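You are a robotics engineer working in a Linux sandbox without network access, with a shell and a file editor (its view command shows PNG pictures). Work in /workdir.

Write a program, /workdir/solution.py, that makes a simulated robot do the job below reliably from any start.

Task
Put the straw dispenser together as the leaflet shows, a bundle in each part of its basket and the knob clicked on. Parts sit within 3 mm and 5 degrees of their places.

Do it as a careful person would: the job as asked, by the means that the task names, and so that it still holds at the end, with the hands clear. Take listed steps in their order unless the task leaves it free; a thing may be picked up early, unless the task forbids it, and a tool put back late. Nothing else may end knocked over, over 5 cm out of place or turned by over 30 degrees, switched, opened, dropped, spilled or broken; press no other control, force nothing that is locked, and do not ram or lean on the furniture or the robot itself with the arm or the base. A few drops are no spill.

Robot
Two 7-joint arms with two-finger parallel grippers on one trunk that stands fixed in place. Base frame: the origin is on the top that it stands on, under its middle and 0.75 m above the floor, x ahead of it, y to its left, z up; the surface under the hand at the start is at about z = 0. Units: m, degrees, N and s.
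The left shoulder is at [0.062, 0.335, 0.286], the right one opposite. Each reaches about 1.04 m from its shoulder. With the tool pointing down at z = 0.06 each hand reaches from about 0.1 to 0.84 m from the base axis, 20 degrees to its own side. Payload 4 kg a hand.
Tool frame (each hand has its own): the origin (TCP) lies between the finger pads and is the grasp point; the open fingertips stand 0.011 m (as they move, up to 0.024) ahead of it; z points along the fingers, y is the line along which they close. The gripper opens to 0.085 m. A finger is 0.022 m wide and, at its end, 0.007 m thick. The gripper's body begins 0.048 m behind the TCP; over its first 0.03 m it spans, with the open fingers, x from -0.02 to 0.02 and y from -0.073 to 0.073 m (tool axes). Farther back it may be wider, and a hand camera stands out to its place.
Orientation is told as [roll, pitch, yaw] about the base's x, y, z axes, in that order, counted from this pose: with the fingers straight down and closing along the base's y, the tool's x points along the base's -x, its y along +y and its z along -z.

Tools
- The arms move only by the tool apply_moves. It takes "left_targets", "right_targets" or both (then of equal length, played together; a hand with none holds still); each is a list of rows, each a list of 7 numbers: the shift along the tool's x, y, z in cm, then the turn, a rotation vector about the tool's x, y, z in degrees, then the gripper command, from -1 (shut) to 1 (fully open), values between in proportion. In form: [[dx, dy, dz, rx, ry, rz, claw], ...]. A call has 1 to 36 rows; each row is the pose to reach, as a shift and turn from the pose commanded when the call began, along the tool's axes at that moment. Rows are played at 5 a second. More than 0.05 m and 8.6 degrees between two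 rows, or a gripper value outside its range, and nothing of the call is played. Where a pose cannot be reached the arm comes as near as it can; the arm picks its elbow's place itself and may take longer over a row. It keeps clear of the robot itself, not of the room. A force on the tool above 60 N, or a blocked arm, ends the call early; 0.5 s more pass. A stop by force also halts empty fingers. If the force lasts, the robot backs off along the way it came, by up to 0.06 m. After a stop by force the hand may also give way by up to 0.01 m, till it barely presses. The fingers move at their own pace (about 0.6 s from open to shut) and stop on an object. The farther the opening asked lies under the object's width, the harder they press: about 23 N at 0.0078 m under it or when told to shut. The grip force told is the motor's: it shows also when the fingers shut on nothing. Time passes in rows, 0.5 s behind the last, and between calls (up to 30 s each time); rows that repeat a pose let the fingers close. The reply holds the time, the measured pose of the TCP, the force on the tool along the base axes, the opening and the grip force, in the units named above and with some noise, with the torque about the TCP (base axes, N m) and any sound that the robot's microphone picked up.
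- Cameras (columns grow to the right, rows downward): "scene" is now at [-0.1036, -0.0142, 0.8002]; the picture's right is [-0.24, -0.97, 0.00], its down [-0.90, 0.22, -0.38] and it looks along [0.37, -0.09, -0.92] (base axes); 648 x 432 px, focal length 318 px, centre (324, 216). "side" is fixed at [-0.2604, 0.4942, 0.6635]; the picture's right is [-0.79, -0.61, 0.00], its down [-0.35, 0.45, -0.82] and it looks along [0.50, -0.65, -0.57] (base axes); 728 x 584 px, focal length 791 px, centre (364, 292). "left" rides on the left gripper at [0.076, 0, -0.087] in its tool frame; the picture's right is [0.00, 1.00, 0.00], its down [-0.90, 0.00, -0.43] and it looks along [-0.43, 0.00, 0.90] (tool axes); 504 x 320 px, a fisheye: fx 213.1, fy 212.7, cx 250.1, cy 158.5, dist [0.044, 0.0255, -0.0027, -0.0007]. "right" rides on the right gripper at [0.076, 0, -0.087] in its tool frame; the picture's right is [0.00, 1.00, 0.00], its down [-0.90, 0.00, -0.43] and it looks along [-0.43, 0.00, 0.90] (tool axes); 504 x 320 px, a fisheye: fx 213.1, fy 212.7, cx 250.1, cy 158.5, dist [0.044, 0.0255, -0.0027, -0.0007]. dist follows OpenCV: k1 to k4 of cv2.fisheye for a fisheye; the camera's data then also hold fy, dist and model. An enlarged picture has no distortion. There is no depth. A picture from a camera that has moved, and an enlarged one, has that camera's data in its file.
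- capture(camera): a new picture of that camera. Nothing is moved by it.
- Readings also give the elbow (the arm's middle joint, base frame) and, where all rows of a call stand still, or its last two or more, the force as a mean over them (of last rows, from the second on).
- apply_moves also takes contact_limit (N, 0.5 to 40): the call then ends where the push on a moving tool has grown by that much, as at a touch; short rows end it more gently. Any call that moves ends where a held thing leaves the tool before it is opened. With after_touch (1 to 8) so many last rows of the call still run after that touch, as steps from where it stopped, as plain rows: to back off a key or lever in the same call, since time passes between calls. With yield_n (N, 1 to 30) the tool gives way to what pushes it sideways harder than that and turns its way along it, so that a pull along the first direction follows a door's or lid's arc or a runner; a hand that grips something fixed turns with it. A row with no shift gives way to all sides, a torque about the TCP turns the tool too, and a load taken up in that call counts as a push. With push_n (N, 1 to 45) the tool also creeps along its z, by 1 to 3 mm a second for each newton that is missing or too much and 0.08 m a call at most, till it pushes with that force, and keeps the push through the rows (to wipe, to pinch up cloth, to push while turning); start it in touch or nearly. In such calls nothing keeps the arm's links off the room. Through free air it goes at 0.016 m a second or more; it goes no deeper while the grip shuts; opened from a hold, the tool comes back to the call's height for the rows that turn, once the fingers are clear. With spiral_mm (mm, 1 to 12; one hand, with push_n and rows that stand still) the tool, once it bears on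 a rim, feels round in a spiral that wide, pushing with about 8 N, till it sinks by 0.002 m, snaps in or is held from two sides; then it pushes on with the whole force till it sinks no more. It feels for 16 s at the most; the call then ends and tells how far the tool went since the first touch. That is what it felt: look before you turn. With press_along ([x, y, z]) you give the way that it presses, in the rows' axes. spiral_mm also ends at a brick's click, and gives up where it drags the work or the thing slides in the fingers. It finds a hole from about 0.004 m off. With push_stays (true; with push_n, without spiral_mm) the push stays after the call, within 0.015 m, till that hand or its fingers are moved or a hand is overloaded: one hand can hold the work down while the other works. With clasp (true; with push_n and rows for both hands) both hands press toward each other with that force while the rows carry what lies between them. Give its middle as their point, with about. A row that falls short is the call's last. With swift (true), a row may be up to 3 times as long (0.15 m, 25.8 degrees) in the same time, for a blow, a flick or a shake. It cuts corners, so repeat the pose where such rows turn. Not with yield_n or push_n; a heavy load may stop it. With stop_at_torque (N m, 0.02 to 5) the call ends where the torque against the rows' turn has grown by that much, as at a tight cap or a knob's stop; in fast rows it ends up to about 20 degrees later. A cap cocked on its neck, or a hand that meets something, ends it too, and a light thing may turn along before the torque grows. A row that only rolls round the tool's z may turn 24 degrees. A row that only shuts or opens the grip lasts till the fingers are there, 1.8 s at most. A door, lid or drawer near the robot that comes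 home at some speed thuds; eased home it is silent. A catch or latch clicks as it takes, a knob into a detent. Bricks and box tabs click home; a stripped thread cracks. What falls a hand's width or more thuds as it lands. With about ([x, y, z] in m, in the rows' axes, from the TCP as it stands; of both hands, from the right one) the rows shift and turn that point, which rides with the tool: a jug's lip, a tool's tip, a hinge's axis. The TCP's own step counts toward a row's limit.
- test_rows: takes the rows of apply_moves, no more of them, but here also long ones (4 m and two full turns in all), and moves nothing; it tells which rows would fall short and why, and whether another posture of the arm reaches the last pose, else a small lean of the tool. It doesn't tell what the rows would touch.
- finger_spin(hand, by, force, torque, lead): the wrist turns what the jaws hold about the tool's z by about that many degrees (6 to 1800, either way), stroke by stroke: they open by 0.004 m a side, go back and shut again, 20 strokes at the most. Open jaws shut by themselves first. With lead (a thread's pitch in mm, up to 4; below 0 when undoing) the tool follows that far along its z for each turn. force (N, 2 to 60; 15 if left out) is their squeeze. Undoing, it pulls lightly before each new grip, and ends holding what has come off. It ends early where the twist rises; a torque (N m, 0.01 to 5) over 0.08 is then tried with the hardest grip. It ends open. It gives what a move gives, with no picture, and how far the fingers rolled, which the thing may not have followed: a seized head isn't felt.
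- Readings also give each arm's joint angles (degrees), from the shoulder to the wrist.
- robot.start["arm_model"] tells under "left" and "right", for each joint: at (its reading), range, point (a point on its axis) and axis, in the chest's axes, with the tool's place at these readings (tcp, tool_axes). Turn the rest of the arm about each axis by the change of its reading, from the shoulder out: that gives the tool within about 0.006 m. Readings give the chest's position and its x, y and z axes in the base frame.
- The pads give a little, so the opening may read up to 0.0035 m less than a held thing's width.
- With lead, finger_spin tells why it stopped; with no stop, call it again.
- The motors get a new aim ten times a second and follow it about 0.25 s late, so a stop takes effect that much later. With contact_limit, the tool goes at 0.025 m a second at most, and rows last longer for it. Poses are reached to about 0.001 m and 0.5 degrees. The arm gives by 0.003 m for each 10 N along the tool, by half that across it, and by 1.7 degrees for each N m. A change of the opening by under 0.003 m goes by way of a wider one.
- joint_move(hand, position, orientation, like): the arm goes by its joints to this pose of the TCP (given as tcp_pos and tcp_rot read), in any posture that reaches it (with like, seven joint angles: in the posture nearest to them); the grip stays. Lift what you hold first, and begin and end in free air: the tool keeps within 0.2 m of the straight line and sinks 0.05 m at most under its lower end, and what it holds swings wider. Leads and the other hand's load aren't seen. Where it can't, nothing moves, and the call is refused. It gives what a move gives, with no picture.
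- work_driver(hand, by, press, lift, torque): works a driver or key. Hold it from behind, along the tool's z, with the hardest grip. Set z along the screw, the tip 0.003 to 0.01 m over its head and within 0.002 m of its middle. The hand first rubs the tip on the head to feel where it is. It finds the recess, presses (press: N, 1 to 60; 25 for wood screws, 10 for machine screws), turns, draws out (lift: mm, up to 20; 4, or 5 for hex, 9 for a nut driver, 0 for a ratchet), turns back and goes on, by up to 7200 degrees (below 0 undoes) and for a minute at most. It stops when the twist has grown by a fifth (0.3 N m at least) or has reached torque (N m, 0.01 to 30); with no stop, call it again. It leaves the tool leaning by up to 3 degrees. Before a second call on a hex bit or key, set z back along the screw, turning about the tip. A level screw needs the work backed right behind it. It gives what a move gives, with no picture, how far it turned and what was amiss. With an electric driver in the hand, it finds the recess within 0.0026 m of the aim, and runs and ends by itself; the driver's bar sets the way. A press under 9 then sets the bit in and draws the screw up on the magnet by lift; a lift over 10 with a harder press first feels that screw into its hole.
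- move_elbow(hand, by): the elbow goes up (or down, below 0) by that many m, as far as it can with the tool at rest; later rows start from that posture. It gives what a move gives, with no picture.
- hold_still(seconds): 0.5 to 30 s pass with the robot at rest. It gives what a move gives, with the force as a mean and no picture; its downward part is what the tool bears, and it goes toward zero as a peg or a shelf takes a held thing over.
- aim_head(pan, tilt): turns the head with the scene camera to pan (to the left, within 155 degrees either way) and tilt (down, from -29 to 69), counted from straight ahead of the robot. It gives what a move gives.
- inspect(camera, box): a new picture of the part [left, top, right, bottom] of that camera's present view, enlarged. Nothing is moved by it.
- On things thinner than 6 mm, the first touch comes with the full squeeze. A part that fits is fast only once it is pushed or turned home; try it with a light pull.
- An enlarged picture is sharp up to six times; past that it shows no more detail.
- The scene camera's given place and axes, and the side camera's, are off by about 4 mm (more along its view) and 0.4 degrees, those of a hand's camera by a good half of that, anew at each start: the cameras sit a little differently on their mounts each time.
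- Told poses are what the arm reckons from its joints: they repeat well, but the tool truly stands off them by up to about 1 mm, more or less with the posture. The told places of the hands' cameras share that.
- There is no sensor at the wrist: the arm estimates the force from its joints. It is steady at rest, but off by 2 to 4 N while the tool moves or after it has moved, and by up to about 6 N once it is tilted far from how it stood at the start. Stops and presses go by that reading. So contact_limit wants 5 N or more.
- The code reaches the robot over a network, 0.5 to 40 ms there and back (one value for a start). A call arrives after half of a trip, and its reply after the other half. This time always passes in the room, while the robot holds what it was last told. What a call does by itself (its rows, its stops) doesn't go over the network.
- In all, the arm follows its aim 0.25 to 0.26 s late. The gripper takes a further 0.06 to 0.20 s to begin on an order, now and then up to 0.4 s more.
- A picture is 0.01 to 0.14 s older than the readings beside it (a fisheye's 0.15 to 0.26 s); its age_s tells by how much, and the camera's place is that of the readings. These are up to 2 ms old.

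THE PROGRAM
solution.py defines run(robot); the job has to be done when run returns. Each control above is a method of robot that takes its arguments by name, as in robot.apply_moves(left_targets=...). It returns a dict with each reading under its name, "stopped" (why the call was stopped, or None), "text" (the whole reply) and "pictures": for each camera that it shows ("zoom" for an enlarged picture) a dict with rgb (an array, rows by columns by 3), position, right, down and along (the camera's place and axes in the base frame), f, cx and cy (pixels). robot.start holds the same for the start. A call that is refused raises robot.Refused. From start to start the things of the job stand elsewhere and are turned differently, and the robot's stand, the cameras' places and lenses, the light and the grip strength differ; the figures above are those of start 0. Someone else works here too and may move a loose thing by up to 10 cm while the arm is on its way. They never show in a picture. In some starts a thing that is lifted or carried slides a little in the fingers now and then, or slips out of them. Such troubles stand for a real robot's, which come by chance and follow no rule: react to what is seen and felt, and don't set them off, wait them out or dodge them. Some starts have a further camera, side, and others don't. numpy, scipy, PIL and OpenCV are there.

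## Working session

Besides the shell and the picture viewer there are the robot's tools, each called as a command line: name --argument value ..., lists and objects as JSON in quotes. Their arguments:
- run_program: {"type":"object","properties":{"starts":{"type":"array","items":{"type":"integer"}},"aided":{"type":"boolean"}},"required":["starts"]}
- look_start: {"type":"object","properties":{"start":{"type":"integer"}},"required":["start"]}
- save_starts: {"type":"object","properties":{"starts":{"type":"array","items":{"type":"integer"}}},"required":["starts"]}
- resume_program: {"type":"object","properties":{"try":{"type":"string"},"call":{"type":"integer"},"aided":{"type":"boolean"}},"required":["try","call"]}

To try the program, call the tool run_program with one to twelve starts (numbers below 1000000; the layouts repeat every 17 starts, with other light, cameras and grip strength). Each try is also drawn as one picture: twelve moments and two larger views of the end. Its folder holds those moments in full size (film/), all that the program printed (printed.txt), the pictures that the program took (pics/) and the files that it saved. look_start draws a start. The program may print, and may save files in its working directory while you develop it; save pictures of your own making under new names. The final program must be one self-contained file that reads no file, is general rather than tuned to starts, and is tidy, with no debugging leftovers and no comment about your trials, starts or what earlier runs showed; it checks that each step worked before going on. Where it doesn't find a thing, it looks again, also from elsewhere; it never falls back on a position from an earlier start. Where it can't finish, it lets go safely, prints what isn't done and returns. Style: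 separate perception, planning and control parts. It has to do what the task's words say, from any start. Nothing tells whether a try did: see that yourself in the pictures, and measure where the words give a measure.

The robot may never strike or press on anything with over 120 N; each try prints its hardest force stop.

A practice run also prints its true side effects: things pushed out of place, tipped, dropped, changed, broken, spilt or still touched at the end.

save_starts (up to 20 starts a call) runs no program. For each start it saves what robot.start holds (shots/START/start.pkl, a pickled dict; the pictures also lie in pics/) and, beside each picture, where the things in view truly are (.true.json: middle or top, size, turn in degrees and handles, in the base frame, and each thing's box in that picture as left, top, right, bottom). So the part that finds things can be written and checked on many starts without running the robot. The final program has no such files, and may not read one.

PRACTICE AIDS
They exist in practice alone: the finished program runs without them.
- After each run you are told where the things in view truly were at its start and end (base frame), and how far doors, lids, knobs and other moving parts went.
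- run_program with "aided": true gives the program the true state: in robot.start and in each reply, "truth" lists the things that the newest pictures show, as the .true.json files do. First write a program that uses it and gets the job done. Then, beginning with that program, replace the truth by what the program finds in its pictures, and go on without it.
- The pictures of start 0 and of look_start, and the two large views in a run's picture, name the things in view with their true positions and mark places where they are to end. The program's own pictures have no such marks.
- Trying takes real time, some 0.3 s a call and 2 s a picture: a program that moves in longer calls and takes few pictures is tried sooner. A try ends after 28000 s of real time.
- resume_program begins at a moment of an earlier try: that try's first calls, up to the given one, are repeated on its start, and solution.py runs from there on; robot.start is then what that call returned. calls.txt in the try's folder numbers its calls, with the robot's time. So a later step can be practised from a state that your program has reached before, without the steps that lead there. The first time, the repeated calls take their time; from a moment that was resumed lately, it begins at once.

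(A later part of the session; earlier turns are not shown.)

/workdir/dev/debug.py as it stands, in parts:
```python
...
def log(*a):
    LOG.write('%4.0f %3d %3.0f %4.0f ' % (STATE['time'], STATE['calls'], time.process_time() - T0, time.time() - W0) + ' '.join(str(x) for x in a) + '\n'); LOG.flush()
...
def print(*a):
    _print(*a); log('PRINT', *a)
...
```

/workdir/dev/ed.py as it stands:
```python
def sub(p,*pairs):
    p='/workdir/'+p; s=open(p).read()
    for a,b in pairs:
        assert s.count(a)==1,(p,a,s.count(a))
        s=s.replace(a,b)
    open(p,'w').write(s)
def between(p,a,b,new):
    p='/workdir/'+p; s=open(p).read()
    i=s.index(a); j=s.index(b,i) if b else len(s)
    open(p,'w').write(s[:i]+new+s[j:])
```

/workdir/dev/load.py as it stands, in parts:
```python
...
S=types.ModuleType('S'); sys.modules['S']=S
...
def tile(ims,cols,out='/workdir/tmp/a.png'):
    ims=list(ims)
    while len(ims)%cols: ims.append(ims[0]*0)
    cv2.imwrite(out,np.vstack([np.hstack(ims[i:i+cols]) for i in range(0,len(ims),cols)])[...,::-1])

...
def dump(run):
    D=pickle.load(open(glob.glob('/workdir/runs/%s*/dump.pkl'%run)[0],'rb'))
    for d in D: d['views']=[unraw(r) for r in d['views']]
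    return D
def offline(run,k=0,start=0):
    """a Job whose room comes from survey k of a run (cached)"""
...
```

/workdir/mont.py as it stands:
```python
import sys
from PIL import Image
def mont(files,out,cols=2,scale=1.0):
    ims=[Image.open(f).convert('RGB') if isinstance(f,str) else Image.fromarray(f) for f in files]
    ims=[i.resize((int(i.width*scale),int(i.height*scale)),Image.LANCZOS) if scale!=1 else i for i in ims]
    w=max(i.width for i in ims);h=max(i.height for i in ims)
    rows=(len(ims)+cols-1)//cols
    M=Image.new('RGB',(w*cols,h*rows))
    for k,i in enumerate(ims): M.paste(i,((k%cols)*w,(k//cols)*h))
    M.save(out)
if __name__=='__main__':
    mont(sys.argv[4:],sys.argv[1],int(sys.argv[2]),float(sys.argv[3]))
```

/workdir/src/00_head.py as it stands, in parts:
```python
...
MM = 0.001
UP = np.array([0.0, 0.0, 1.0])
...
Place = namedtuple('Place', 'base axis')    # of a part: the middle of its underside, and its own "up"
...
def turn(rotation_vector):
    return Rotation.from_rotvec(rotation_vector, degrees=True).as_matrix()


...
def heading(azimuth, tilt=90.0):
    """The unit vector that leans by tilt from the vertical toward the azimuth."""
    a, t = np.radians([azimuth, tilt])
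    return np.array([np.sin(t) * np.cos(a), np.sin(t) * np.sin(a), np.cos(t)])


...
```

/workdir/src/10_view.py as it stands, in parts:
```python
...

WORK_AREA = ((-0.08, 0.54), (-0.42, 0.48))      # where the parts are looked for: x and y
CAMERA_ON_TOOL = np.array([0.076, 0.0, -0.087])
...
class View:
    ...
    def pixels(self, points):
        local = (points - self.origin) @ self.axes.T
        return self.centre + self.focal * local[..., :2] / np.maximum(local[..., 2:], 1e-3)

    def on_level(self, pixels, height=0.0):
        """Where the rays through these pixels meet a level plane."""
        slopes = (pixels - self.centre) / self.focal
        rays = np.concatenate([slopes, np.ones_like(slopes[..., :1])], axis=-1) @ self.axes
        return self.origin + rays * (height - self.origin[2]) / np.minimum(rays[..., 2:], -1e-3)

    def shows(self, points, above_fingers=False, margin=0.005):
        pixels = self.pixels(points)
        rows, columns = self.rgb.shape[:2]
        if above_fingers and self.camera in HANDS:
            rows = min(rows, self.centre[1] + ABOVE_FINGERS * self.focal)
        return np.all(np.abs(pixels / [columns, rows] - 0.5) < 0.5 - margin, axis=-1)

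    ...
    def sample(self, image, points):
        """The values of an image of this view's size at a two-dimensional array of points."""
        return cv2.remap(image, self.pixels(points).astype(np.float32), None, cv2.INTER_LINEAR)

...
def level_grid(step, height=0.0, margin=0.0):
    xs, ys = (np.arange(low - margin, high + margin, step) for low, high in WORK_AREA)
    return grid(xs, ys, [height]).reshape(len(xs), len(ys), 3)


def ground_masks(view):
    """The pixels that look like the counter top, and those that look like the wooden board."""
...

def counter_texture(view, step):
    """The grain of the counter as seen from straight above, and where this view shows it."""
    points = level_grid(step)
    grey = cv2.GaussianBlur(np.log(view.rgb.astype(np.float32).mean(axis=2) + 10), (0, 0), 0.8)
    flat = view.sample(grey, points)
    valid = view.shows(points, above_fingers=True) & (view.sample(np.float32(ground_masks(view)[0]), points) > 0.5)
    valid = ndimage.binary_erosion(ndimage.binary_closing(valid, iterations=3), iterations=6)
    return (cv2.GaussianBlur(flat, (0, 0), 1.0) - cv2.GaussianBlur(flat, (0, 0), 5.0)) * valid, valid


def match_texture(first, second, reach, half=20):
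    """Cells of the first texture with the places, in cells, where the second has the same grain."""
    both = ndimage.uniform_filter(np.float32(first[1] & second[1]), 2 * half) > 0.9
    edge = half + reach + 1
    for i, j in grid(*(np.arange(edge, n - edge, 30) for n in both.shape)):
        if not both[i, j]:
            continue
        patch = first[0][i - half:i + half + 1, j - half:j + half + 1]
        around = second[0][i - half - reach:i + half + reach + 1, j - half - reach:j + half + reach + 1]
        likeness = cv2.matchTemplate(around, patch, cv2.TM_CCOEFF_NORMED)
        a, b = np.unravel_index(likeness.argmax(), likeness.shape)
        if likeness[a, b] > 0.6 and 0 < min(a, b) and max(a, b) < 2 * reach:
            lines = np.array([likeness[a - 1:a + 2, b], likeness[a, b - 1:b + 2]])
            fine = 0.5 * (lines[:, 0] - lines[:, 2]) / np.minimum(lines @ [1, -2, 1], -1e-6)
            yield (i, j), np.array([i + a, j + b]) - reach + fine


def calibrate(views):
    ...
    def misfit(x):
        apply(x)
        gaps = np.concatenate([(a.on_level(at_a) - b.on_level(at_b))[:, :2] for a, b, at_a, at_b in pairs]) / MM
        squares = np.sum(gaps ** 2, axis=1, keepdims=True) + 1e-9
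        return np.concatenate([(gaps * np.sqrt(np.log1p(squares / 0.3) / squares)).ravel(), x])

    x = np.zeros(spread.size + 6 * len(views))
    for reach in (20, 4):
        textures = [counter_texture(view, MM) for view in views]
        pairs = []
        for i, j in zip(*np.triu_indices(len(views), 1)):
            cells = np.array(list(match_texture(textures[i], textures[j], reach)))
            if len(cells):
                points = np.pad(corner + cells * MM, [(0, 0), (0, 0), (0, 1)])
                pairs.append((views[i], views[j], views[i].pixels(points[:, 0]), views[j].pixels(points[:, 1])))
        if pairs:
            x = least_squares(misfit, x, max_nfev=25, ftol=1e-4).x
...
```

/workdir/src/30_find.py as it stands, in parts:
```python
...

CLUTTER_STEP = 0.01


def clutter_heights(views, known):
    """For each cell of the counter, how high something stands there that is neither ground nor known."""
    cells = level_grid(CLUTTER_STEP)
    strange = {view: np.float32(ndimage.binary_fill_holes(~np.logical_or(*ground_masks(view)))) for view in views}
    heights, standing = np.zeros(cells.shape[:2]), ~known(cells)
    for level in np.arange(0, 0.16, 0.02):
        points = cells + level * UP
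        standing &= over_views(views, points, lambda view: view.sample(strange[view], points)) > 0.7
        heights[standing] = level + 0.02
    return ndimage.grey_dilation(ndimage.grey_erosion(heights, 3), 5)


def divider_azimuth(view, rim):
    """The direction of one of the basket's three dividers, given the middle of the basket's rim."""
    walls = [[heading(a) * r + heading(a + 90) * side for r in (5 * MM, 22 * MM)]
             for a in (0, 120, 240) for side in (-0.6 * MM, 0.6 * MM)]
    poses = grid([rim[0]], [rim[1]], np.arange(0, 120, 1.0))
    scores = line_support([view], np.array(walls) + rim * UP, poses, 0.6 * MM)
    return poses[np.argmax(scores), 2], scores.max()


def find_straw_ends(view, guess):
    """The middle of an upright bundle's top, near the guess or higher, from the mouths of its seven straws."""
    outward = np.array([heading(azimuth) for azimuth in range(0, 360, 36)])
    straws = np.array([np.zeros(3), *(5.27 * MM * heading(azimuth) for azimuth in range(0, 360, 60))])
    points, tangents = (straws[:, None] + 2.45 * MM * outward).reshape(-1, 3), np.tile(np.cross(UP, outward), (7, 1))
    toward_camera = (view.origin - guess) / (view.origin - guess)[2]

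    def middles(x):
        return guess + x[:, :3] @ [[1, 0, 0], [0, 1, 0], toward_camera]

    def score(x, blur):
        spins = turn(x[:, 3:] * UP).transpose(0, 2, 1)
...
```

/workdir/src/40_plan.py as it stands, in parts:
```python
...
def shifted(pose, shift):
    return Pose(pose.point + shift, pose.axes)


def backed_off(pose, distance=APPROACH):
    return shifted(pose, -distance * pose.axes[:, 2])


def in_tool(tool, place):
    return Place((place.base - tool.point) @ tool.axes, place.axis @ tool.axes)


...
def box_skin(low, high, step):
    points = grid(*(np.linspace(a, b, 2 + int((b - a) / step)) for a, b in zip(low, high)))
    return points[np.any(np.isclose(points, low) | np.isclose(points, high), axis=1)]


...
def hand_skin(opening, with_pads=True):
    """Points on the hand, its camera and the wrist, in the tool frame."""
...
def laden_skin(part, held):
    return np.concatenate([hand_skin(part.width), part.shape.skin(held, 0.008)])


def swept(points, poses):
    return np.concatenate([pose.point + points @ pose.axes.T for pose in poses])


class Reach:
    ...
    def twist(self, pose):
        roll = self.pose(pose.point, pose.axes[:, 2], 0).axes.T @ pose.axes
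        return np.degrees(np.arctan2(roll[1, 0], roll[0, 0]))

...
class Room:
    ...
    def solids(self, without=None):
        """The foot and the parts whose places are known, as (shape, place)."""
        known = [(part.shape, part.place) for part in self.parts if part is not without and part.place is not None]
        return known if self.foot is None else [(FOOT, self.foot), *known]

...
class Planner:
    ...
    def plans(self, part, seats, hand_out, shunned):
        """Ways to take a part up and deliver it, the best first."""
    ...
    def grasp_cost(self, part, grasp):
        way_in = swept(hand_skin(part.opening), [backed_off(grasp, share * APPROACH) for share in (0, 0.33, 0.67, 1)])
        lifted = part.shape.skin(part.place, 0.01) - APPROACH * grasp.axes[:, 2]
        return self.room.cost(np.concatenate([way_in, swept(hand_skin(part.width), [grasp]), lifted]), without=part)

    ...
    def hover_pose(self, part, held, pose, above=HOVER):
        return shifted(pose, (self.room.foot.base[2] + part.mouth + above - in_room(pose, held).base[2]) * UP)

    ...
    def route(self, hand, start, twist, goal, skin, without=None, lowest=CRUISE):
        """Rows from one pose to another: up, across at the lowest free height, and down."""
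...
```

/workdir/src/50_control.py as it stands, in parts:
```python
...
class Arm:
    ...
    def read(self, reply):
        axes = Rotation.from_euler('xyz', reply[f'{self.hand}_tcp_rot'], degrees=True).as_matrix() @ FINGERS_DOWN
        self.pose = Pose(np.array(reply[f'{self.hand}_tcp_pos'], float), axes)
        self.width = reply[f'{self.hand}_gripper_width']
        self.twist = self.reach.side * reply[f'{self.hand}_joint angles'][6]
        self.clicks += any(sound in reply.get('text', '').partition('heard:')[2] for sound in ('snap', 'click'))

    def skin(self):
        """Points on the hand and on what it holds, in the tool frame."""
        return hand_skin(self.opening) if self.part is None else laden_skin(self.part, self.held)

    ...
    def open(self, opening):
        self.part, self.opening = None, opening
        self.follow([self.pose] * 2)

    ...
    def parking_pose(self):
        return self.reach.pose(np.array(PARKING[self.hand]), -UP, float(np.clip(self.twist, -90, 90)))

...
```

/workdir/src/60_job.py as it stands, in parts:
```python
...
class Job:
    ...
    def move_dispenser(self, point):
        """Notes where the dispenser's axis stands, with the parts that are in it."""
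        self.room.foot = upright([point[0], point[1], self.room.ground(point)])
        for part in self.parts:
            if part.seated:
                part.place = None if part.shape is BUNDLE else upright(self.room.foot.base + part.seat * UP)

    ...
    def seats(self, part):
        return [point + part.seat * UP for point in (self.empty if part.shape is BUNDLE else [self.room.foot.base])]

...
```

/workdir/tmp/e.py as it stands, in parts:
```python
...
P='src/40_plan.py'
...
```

```bash
cd /workdir && cat >> dev/load.py <<'E'
def plan_map(job,clouds=(),out='/workdir/tmp/a.png',sc=1000):
    """top view: x up, y left"""
    H=job.H; img=cv2.applyColorMap(np.uint8(np.clip(H/0.16,0,1)*255),cv2.COLORMAP_BONE); img=cv2.resize(img,None,fx=sc/100,fy=sc/100,interpolation=cv2.INTER_NEAREST)
    px=lambda p:(int((p[1]+0.425)*sc),int((p[0]+0.085)*sc))
    for s,p in job.room.solids():
        for q in s.skin(p,0.004): cv2.circle(img,px(q),1,(0,255,0),-1)
    for pts in clouds:
        for q in pts[np.argsort(-pts[:,2])]: cv2.circle(img,px(q),1,(0,int(np.clip(q[2]/0.16,0,1)*255),255),-1)
    cv2.imwrite(out,img[::-1,::-1])
E
cat > tmp/t8.py <<'E'
exec(open('/workdir/dev/load.py').read())
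D=dump('016_start20')
k=2
job=offline('016_start20',k); P=job.planner; R=job.room
for p in job.parts[:4]: p.seated=True
job.move_dispenser(np.array([0.360,-0.1857,0]))
part=job.parts[4]
d=[d for d in D if d['tag']=='pin' and d['call']==342][0]; part.place=S.Place(*d['place']); print(part.place)
job.empty=[R.foot.base+0.013*S.heading(171)]
for pl in S.islice(P.plans(part,job.seats(part),'right',[]),40):
    arm=job.arms[pl.hand]; arm.twist=-89; arm.pose=arm.parking_pose(); arm.opening=part.opening; before=S.backed_off(pl.grasp); held=S.in_tool(pl.grasp,part.place)
    over = P.hover_pose(part, held, pl.delivery) if pl.direct else S.shifted(pl.delivery, 0.035 * S.UP)
    there=job.route(arm,before); onward=P.route(arm.hand, before, arm.reach.twist(before), over, S.laden_skin(part, held), part, 0)
    print(pl.hand,pl.direct,pl.grasp.point,pl.grasp.axes[:,2],pl.grasp.axes[:,0],'%.2f'%P.grasp_cost(part,pl.grasp),there and len(there),onward and len(onward))
    if there and onward: break
pts=S.swept(S.hand_skin(part.opening),there+[pl.grasp]); pts=pts[pts[:,2]<0.15]; plan_map(job,[pts[::3]])
print(np.array([p.point for p in there]).T)
print([t for t in D[0]['truth'] if 'napkin' in t['name']])
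E
python3 tmp/t8.py
```

```text
Place(base=array([ 0.45, -0.17,  0.01]), axis=array([-0.17, -0.99,  0.02]))
left True [ 0.44 -0.26  0.03] [-0.   -0.02 -1.  ] [ 0.17  0.99 -0.02] 0.01 None 45
left True [ 0.44 -0.26  0.03] [-0.   -0.02 -1.  ] [ 0.17  0.99 -0.02] 0.01 None 45
left True [ 0.44 -0.26  0.04] [-0.   -0.02 -1.  ] [ 0.17  0.99 -0.02] 0.01 None 45
left True [ 0.44 -0.26  0.03] [-0.   -0.02 -1.  ] [ 0.17  0.99 -0.02] 0.20 None 45
right False [ 0.43 -0.28  0.03] [ 0.12  0.68 -0.72] [-0.12 -0.71 -0.69] 1.05 29 38
[[ 0.25  0.26  0.27  0.27  0.28  0.29  0.3   0.3   0.31  0.32  0.33  0.33  0.34  0.35  0.36  0.37  0.37  0.38  0.39  0.4   0.4   0.41  0.42  0.43  0.43  0.43  0.43
   0.43  0.43]
 [-0.58 -0.57 -0.56 -0.55 -0.54 -0.52 -0.51 -0.5  -0.49 -0.48 -0.47 -0.46 -0.45 -0.43 -0.42 -0.41 -0.4  -0.39 -0.38 -0.37 -0.36 -0.34 -0.33 -0.32 -0.32 -0.32 -0.32
  -0.32 -0.32]
 [ 0.4   0.39  0.38  0.37  0.36  0.35  0.35  0.34  0.33  0.32  0.31  0.3   0.29  0.28  0.27  0.26  0.25  0.24  0.24  0.23  0.22  0.21  0.2   0.19  0.17  0.14  0.12
   0.1   0.07]]
[{'name': 'standing paper napkin', 'centre': [0.349, -0.34, 0.09], 'corners': [[0.355, -0.382, 0.138], [0.342, -0.298, 0.138], [0.342, -0.298, 0.138], [0.355, -0.382, 0.138]], 'top_z': 0.141, 'own_corners': [[0.348, -0.308, 0.04], [0.353, -0.372, 0.04], [0.355, -0.382, 0.138], [0.342, -0.298, 0.138]], 'lies_open': 0.08}, {'name': 'full napkin box', 'centre': [0.35, -0.34, 0.035], 'size': [0.116, 0.116, 0.06], 'yaw': -82.0, 'tilt': 180, 'foot_top_z': [0.005, 0.065]}, {'name': 'boxed napkin stack', 'centre': [0.35, -0.34, 0.022], 'corners': [[0.408, -0.384, 0.027], [0.394, -0.283, 0.038], [0.292, -0.296, 0.038], [0.306, -0.398, 0.029]], 'top_z': 0.039}, {'name': 'full napkin box base', 'centre': [0.35, -0.34, 0.007], 'size': [0.119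, 0.119, 0.014], 'yaw': -82.0, 'tilt': 180, 'foot_top_z': [0.0, 0.014]}, {'name': 'napkin wrapper', 'centre': [0.288, 0.638, 0.019], 'corners': [[0.36, 0.57, 0.0], [0.378, 0.728, 0.0], [0.18, 0.716, 0.0], [0.229, 0.555, 0.007]], 'top_z': 0.043}, {'name': 'napkin stack', 'centre': [0.285, 0.646, 0.017], 'corners': [[0.342, 0.6, 0.033], [0.33, 0.703, 0.022], [0.229, 0.691, 0.013], [0.239, 0.588, 0.034]], 'top_z': 0.034}]
```

View /workdir/tmp/a.png

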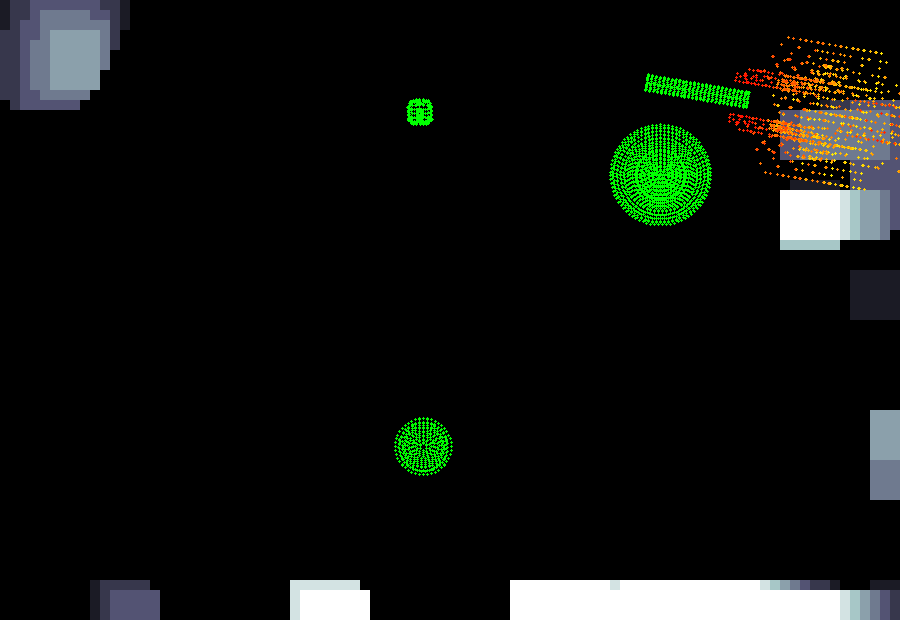

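```bash
cd /workdir; cat > tmp/t9.py <<'E'
exec(open('/workdir/dev/load.py').read())
D=dump('016_start20'); V=[d for d in D if d['tag']=='survey'][2]['views']
ims=[]
for v in V:
    c,w=S.ground_masks(v); im=v.rgb.copy(); im[c]=im[c]//2+np.uint8([0,0,110]); im[w]=im[w]//2+np.uint8([0,120,0])
    ims.append(cv2.resize(im,(400,320)))
tile(ims,4)
E
python3 tmp/t9.py
```

```text
(no output)
```

View /workdir/tmp/a.png

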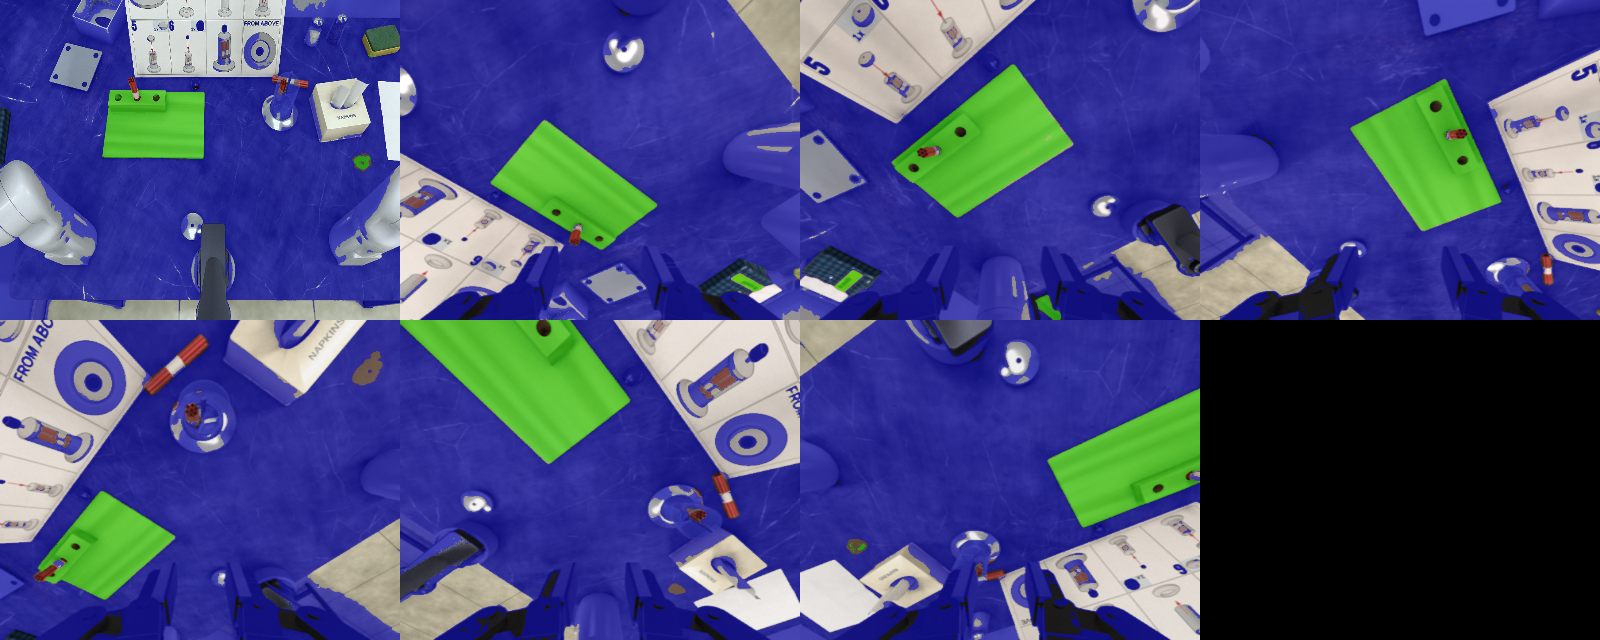

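```bash
cd /workdir && cat > tmp/t10.py <<'E'
exec(open('/workdir/dev/load.py').read())
from scipy import ndimage
def agreed(views,step=0.002,margin=0.12,sig=6,thr=0.5):
    points=S.level_grid(step,margin=margin); T=[];Vd=[];C=[]
    for view in views:
        grey=cv2.GaussianBlur(np.log(view.rgb.astype(np.float32).mean(axis=2)+10),(0,0),0.8); flat=view.sample(grey,points)
        c,w=S.ground_masks(view)
        shown=view.shows(points,above_fingers=True)
        valid=np.float32(shown&(view.sample(np.float32(c),points)>0.5)); valid=cv2.erode(valid,np.ones((3,3)))
        b=lambda im,s:cv2.GaussianBlur(im*valid,(0,0),s)/(cv2.GaussianBlur(valid,(0,0),s)+1e-3)
        T.append(np.clip(b(flat,0.8)-b(flat,3.5),-0.04,0.04)*valid); Vd.append(valid>0); C.append(view.sample(np.float32(w),points)>0.5)
    G=lambda im:cv2.GaussianBlur(im,(0,0),sig)
    E=[G(t*t)+1e-6 for t in T]; best=[np.zeros(t.shape,np.float32) for t in T]
    for i in range(len(T)):
        for j in range(i):
            n=G(T[i]*T[j])/np.sqrt(E[i]*E[j]); best[i]=np.maximum(best[i],n); best[j]=np.maximum(best[j],n)
    return best,Vd,C
if __name__=='__main__':
    D=dump('016_start20'); V=[d for d in D if d['tag']=='survey'][2]['views']
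    t=time.time(); best,Vd,C=agreed(V); print(time.time()-t)
    ims=[]
    for b,v in zip(best,Vd):
        im=cv2.applyColorMap(np.uint8(np.clip(b,0,1)*255),cv2.COLORMAP_JET)[...,::-1]*v[...,None]; ims.append(cv2.resize(im[::-1,::-1],(456,344)))
    tile(ims,3)
E
python3 tmp/t10.py
```

```text
0.4591503143310547
```

View /workdir/tmp/a.png

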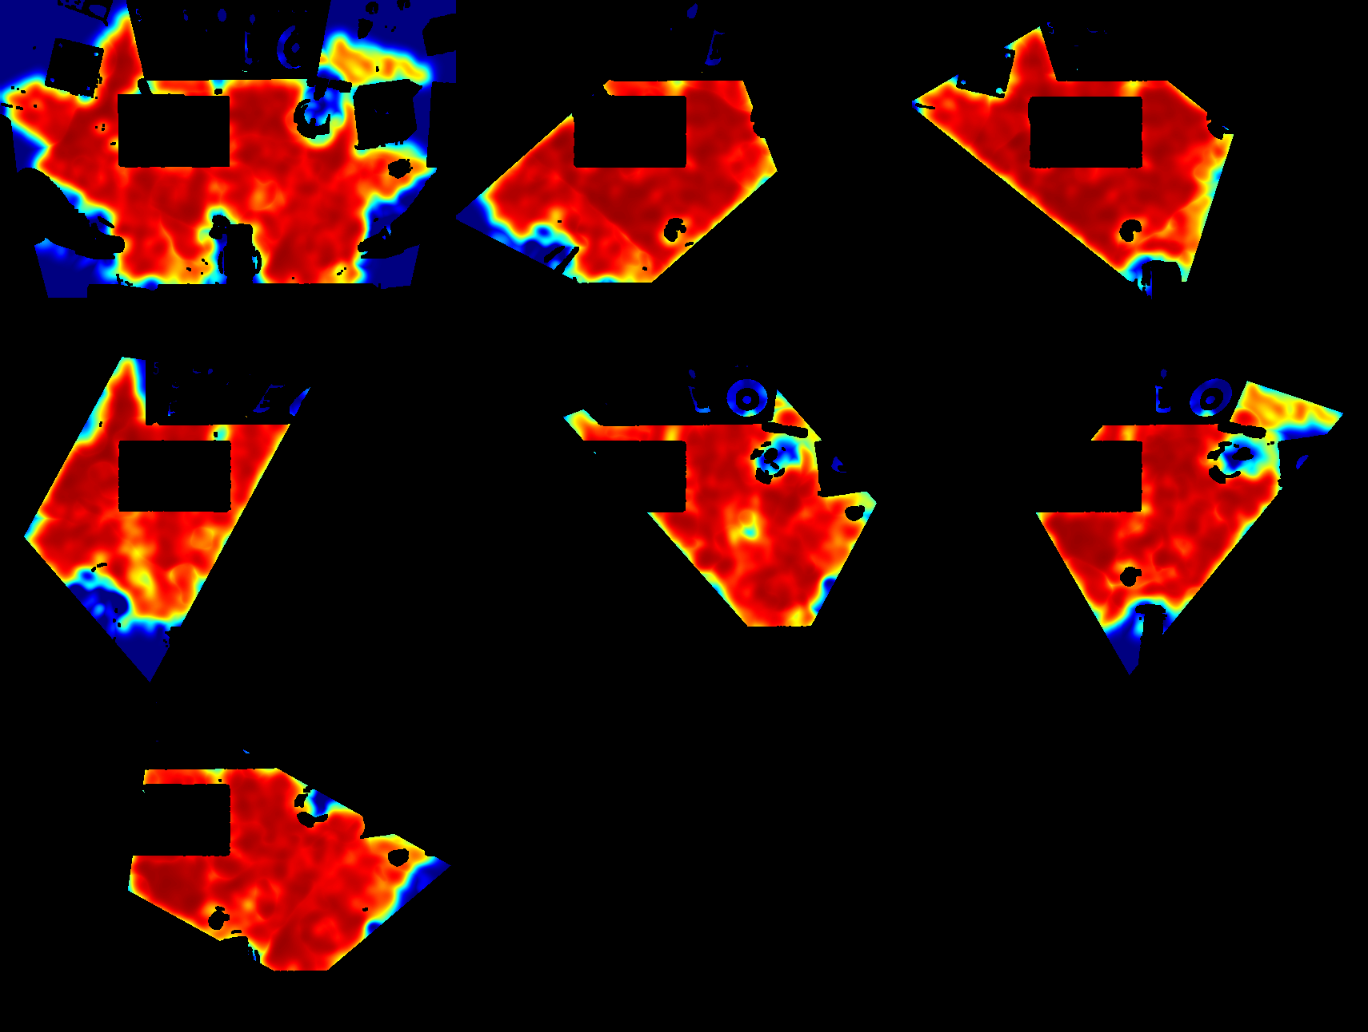

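```bash
cd /workdir && cat > tmp/e.py <<'E'
exec(open('/workdir/dev/ed.py').read())
between('src/30_find.py','CLUTTER_STEP = 0.01','def divider_azimuth','''CLUTTER_STEP = 0.01


def bare_ground(views, step, margin):
    """For each view, the cells of the counter's plane in which it shows the board or the counter. Other things
    have the counter's colour too, so where a second view takes in a cell, the two must agree on its grain."""
    def smooth(image):
        return cv2.GaussianBlur(image, (0, 0), 0.01 / step)

    points = level_grid(step, margin=margin)
    shown = [view.shows(points, above_fingers=True) for view in views]
    alone = np.sum(shown, axis=0) == 1
    textures = [np.clip(counter_texture(view, points, step)[0], -0.04, 0.04) for view in views]
    energies = [smooth(texture ** 2) + 1e-6 for texture in textures]
    for i, view in enumerate(views):
        agreement = np.max([smooth(textures[i] * textures[j]) / np.sqrt(energies[i] * energies[j])
                            for j in range(len(views)) if j != i], axis=0)
        counter, wood = (view.sample(np.float32(mask), points) > 0.5 for mask in ground_masks(view))
        yield shown[i] & ndimage.binary_opening(wood | counter & (alone | (agreement > 0.5)), iterations=2)


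def clutter_heights(views, known, step=2 * MM, margin=0.12):
    """For each cell of the counter, how high something stands there that is neither ground nor known."""
    cells, corner = level_grid(CLUTTER_STEP), np.array(WORK_AREA)[:, 0] - margin
    levels = np.arange(0, 0.16, 0.01)
    points = cells[:, :, None] + levels[:, None] * UP
    free = np.broadcast_to(known(cells)[..., None], points.shape[:3]).copy()
    for view, bare in zip(views, bare_ground(views, step, margin)):
        behind = (view.on_level(view.pixels(points))[..., :2] - corner) / step
        free |= ndimage.map_coordinates(bare, np.moveaxis(behind, -1, 0), order=0) & view.shows(points, above_fingers=True)
    heights = 0.01 * np.cumprod(~free, axis=2).sum(axis=2)
    return ndimage.grey_dilation(ndimage.grey_erosion(heights, 3), 4)


''')
between('src/10_view.py','def counter_texture','def match_texture','''def counter_texture(view, points, step):
    """The grain of the counter at a grid of points, and where this view shows it."""
    def blurred(image, width):
        return cv2.GaussianBlur(image * weight, (0, 0), width / step) / (cv2.GaussianBlur(weight, (0, 0), width / step) + 1e-3)

    grey = cv2.GaussianBlur(np.log(view.rgb.astype(np.float32).mean(axis=2) + 10), (0, 0), 0.8)
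    flat = view.sample(grey, points)
    valid = view.shows(points, above_fingers=True) & (view.sample(np.float32(ground_masks(view)[0]), points) > 0.5)
    weight = np.float32(ndimage.binary_erosion(ndimage.binary_closing(valid, iterations=round(3 * MM / step)), iterations=3))
    return (blurred(flat, 1.2 * MM) - blurred(flat, 6 * MM)) * weight, weight > 0


''')
sub('src/10_view.py',("counter_texture(view, MM)","counter_texture(view, level_grid(MM), MM)"))
E
cat dev/ed.py; cp -r src tmp/src_1600; python3 tmp/e.py; cat > tmp/t11.py <<'E'
exec(open('/workdir/dev/load.py').read())
ims=[]
for run,k in [a.split(':') for a in sys.argv[1:]]:
    D=dump(run); d=[d for d in D if d['tag']=='survey'][int(k)]; V=d['views']; del D
    job=offline(run,int(k)); t=time.time()
    job.H=S.clutter_heights(V,S.partial(job.room.taken,margin=0.012)); print(run,'%.1fs'%(time.time()-t))
    cl=[]
    for t in d['truth']:
        if any(w in t['name'] for w in ('box','shaker','sponge')) and 'size' in t:
            b=S.box_skin(-np.array(t['size'])/2,np.array(t['size'])/2,0.01); b=b[b[:,2]>0.45*t['size'][2]]; b=b[(np.abs(b[:,:2])>0.49*np.array(t['size'][:2])).any(1)]
            cl.append(b@S.turn(t['yaw']*S.UP).T+t['centre'])
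    plan_map(job,cl,sc=500); im=cv2.imread('tmp/a.png'); cv2.putText(im,run+':'+k,(5,15),0,0.5,(255,255,0)); ims.append(im[...,::-1])
tile(ims,3)
E
python3 tmp/t11.py 016_start20:0 016_start20:2 016_start31:1 016_start23:0 016_start28:0 016_start34:0 014_start8:0 015_start15:0 015_start7:1
```

```text
def sub(p,*pairs):
    p='/workdir/'+p; s=open(p).read()
    for a,b in pairs:
        assert s.count(a)==1,(p,a,s.count(a))
        s=s.replace(a,b)
    open(p,'w').write(s)
def between(p,a,b,new):
    p='/workdir/'+p; s=open(p).read()
    i=s.index(a); j=s.index(b,i) if b else len(s)
    open(p,'w').write(s[:i]+new+s[j:])
016_start20 1.6s
016_start20 0.9s
016_start31 0.9s
016_start23 1.4s
016_start28 1.3s
016_start34 1.2s
014_start8 1.2s
015_start15 1.4s
015_start7 0.8s
```

View /workdir/tmp/a.png

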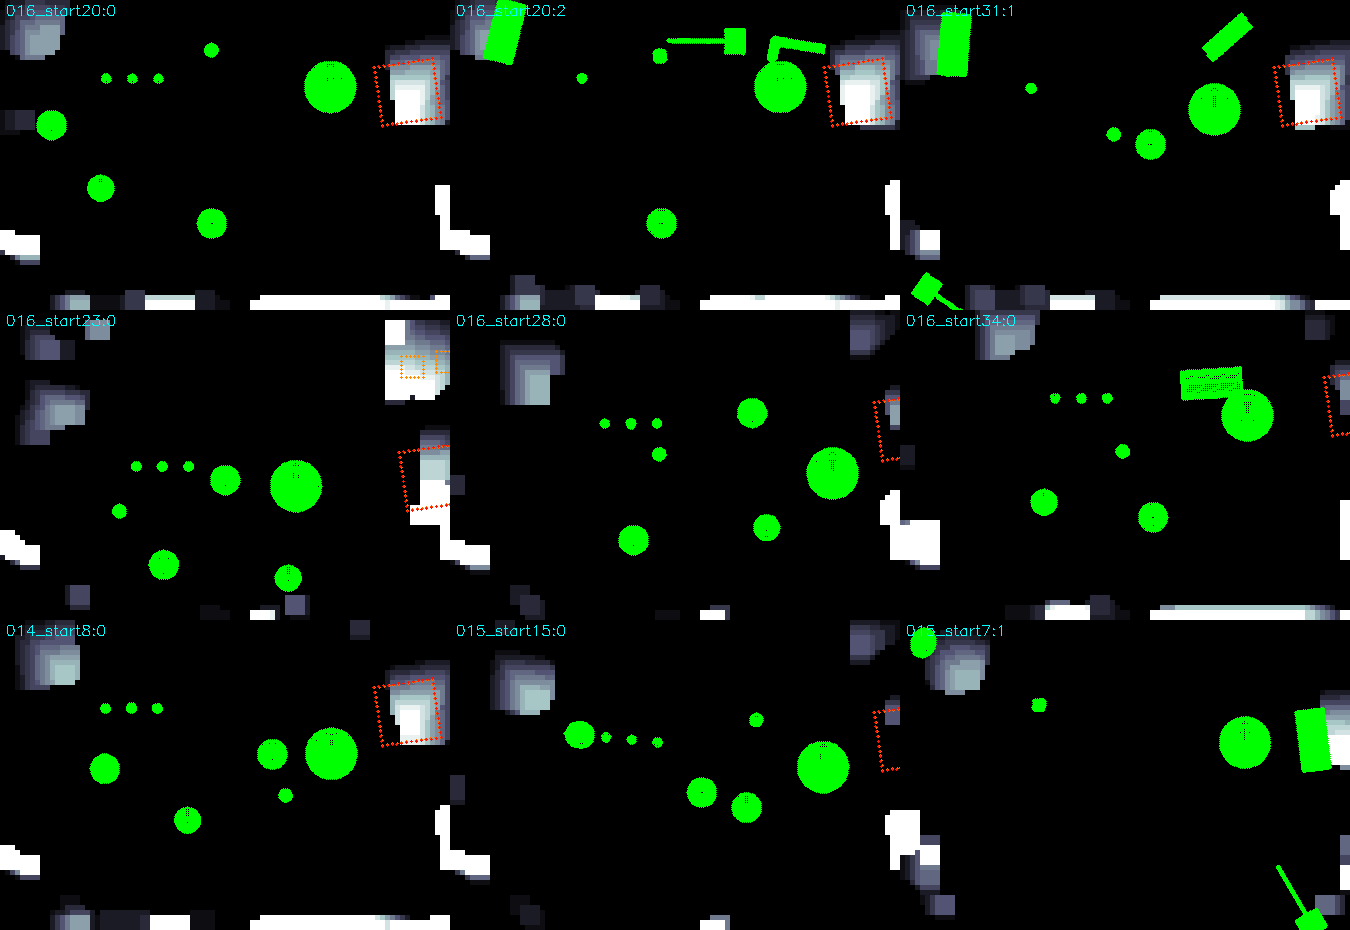

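```bash
cd /workdir && cat > tmp/e.py <<'E'
exec(open('/workdir/dev/ed.py').read())
sub('src/30_find.py',("(0, 0), 0.01 / step)","(0, 0), 0.007 / step)"),
("""        yield shown[i] & ndimage.binary_opening(wood | counter & (alone | (agreement > 0.5)), iterations=2)""",
"""        counter &= alone | ndimage.binary_erosion(agreement > 0.5, iterations=4)
        yield shown[i] & ndimage.binary_opening(wood | counter, iterations=2)"""),
("ndimage.grey_erosion(heights, 3), 4)","ndimage.grey_erosion(heights, 3), 5)"))
E
python3 tmp/e.py;python3 tmp/t11.py 016_start20:0 016_start20:2 016_start31:1 016_start23:0 016_start28:0 016_start34:0 014_start8:0 015_start15:0 016_start29:0 >/dev/null
```

```text
(no output)
```

View /workdir/tmp/a.png

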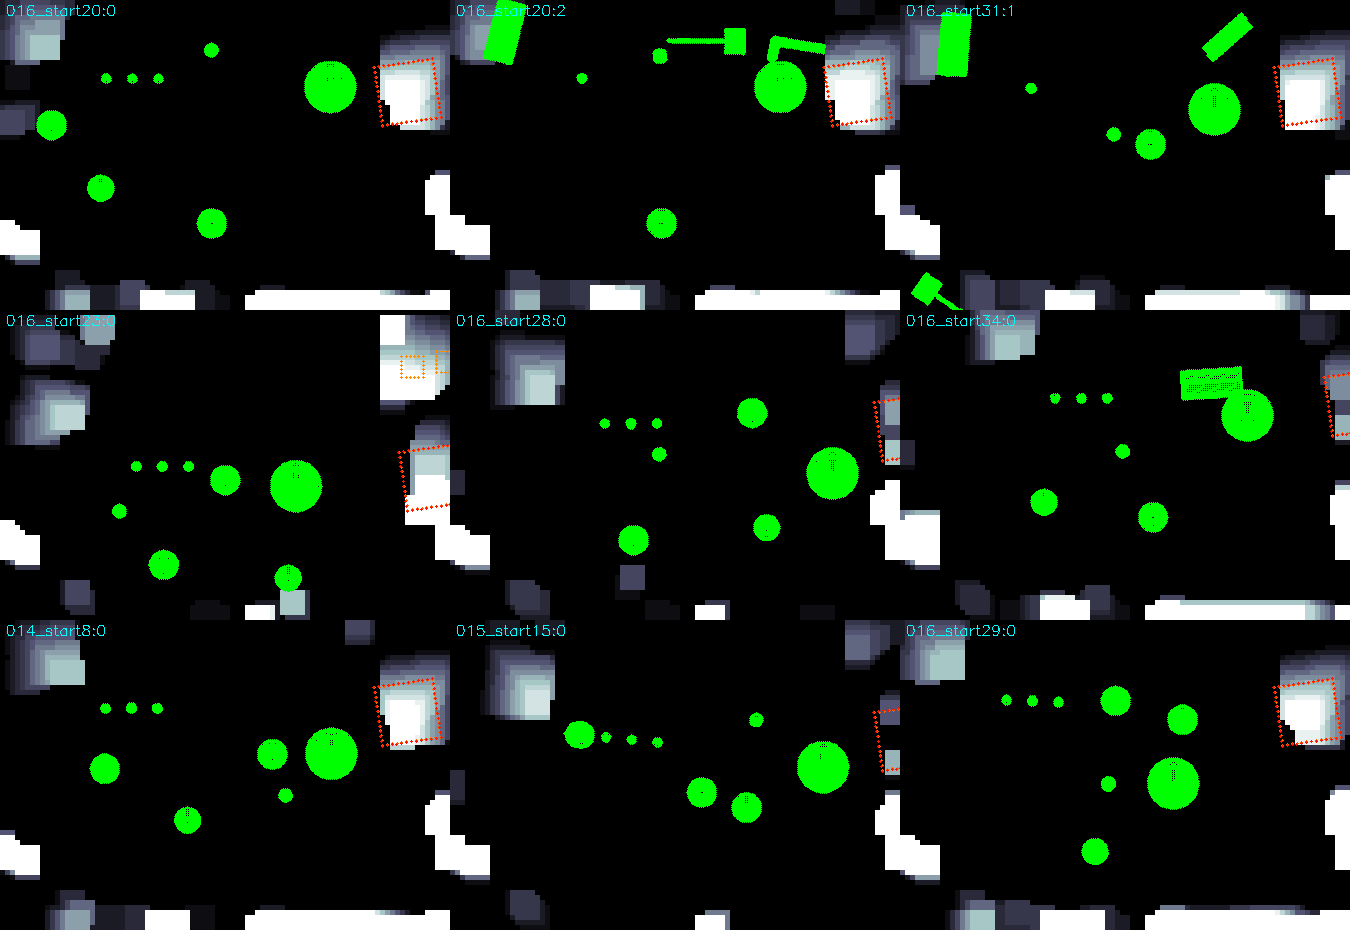

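```bash
cd /workdir && sed -i 's/ndimage.grey_erosion(heights, 3), 5)/ndimage.grey_erosion(heights, 5), 7)/' src/30_find.py; python3 tmp/t11.py 016_start20:0 016_start20:2 016_start31:0 016_start23:0 016_start28:0 016_start34:0 014_start8:0 015_start15:0 015_start7:0 >/dev/null
```

```text
(no output)
```

View /workdir/tmp/a.png

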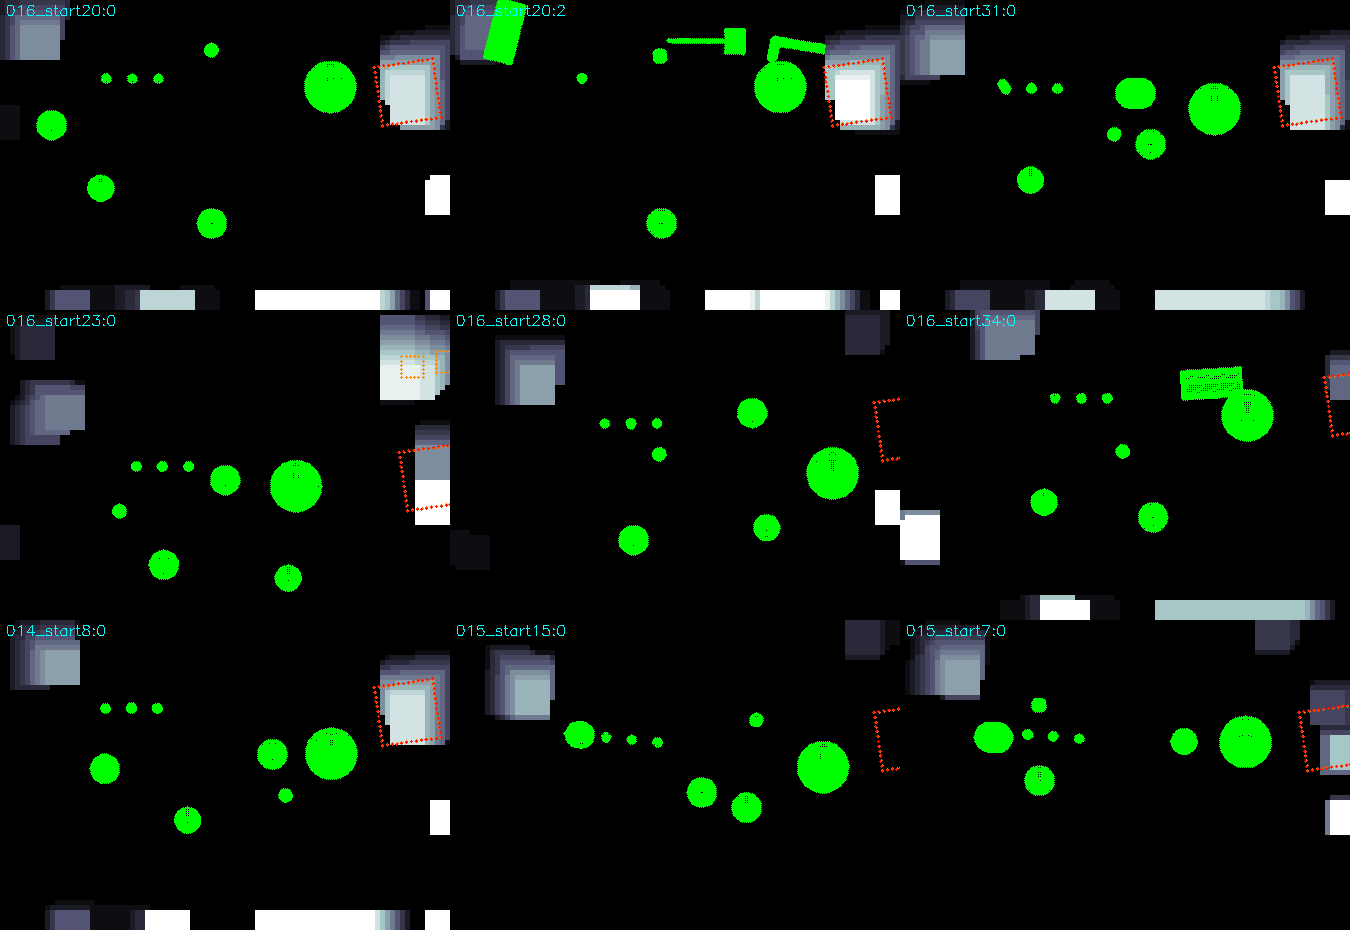

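```bash
cd /workdir && cat > tmp/e.py <<'E'
exec(open('/workdir/dev/ed.py').read())
sub('src/30_find.py',("""    shown = [view.shows(points, above_fingers=True) for view in views]
    alone = np.sum(shown, axis=0) == 1
""",""),
("""        counter &= alone | ndimage.binary_erosion(agreement > 0.5, iterations=4)
        yield shown[i] & ndimage.binary_opening(wood | counter, iterations=2)""",
"""        counter &= ndimage.binary_erosion(agreement > 0.5, iterations=4)
        yield view.shows(points, above_fingers=True) & ndimage.binary_opening(wood | counter, iterations=2)"""),
("so where a second view takes in a cell, the two must agree on its grain","so a second view must show the same grain there"))
sub('src/10_view.py',("(-0.42, 0.48))","(-0.48, 0.48))"))
sub('dev/load.py',("(p[1]+0.425)","(p[1]+0.485)"))
E
python3 tmp/e.py; python3 tmp/t11.py 016_start20:0 016_start20:2 016_start31:0 016_start23:0 016_start28:0 016_start34:0 014_start8:0 015_start15:0 016_start34:1 >/dev/null
```

```text
(no output)
```

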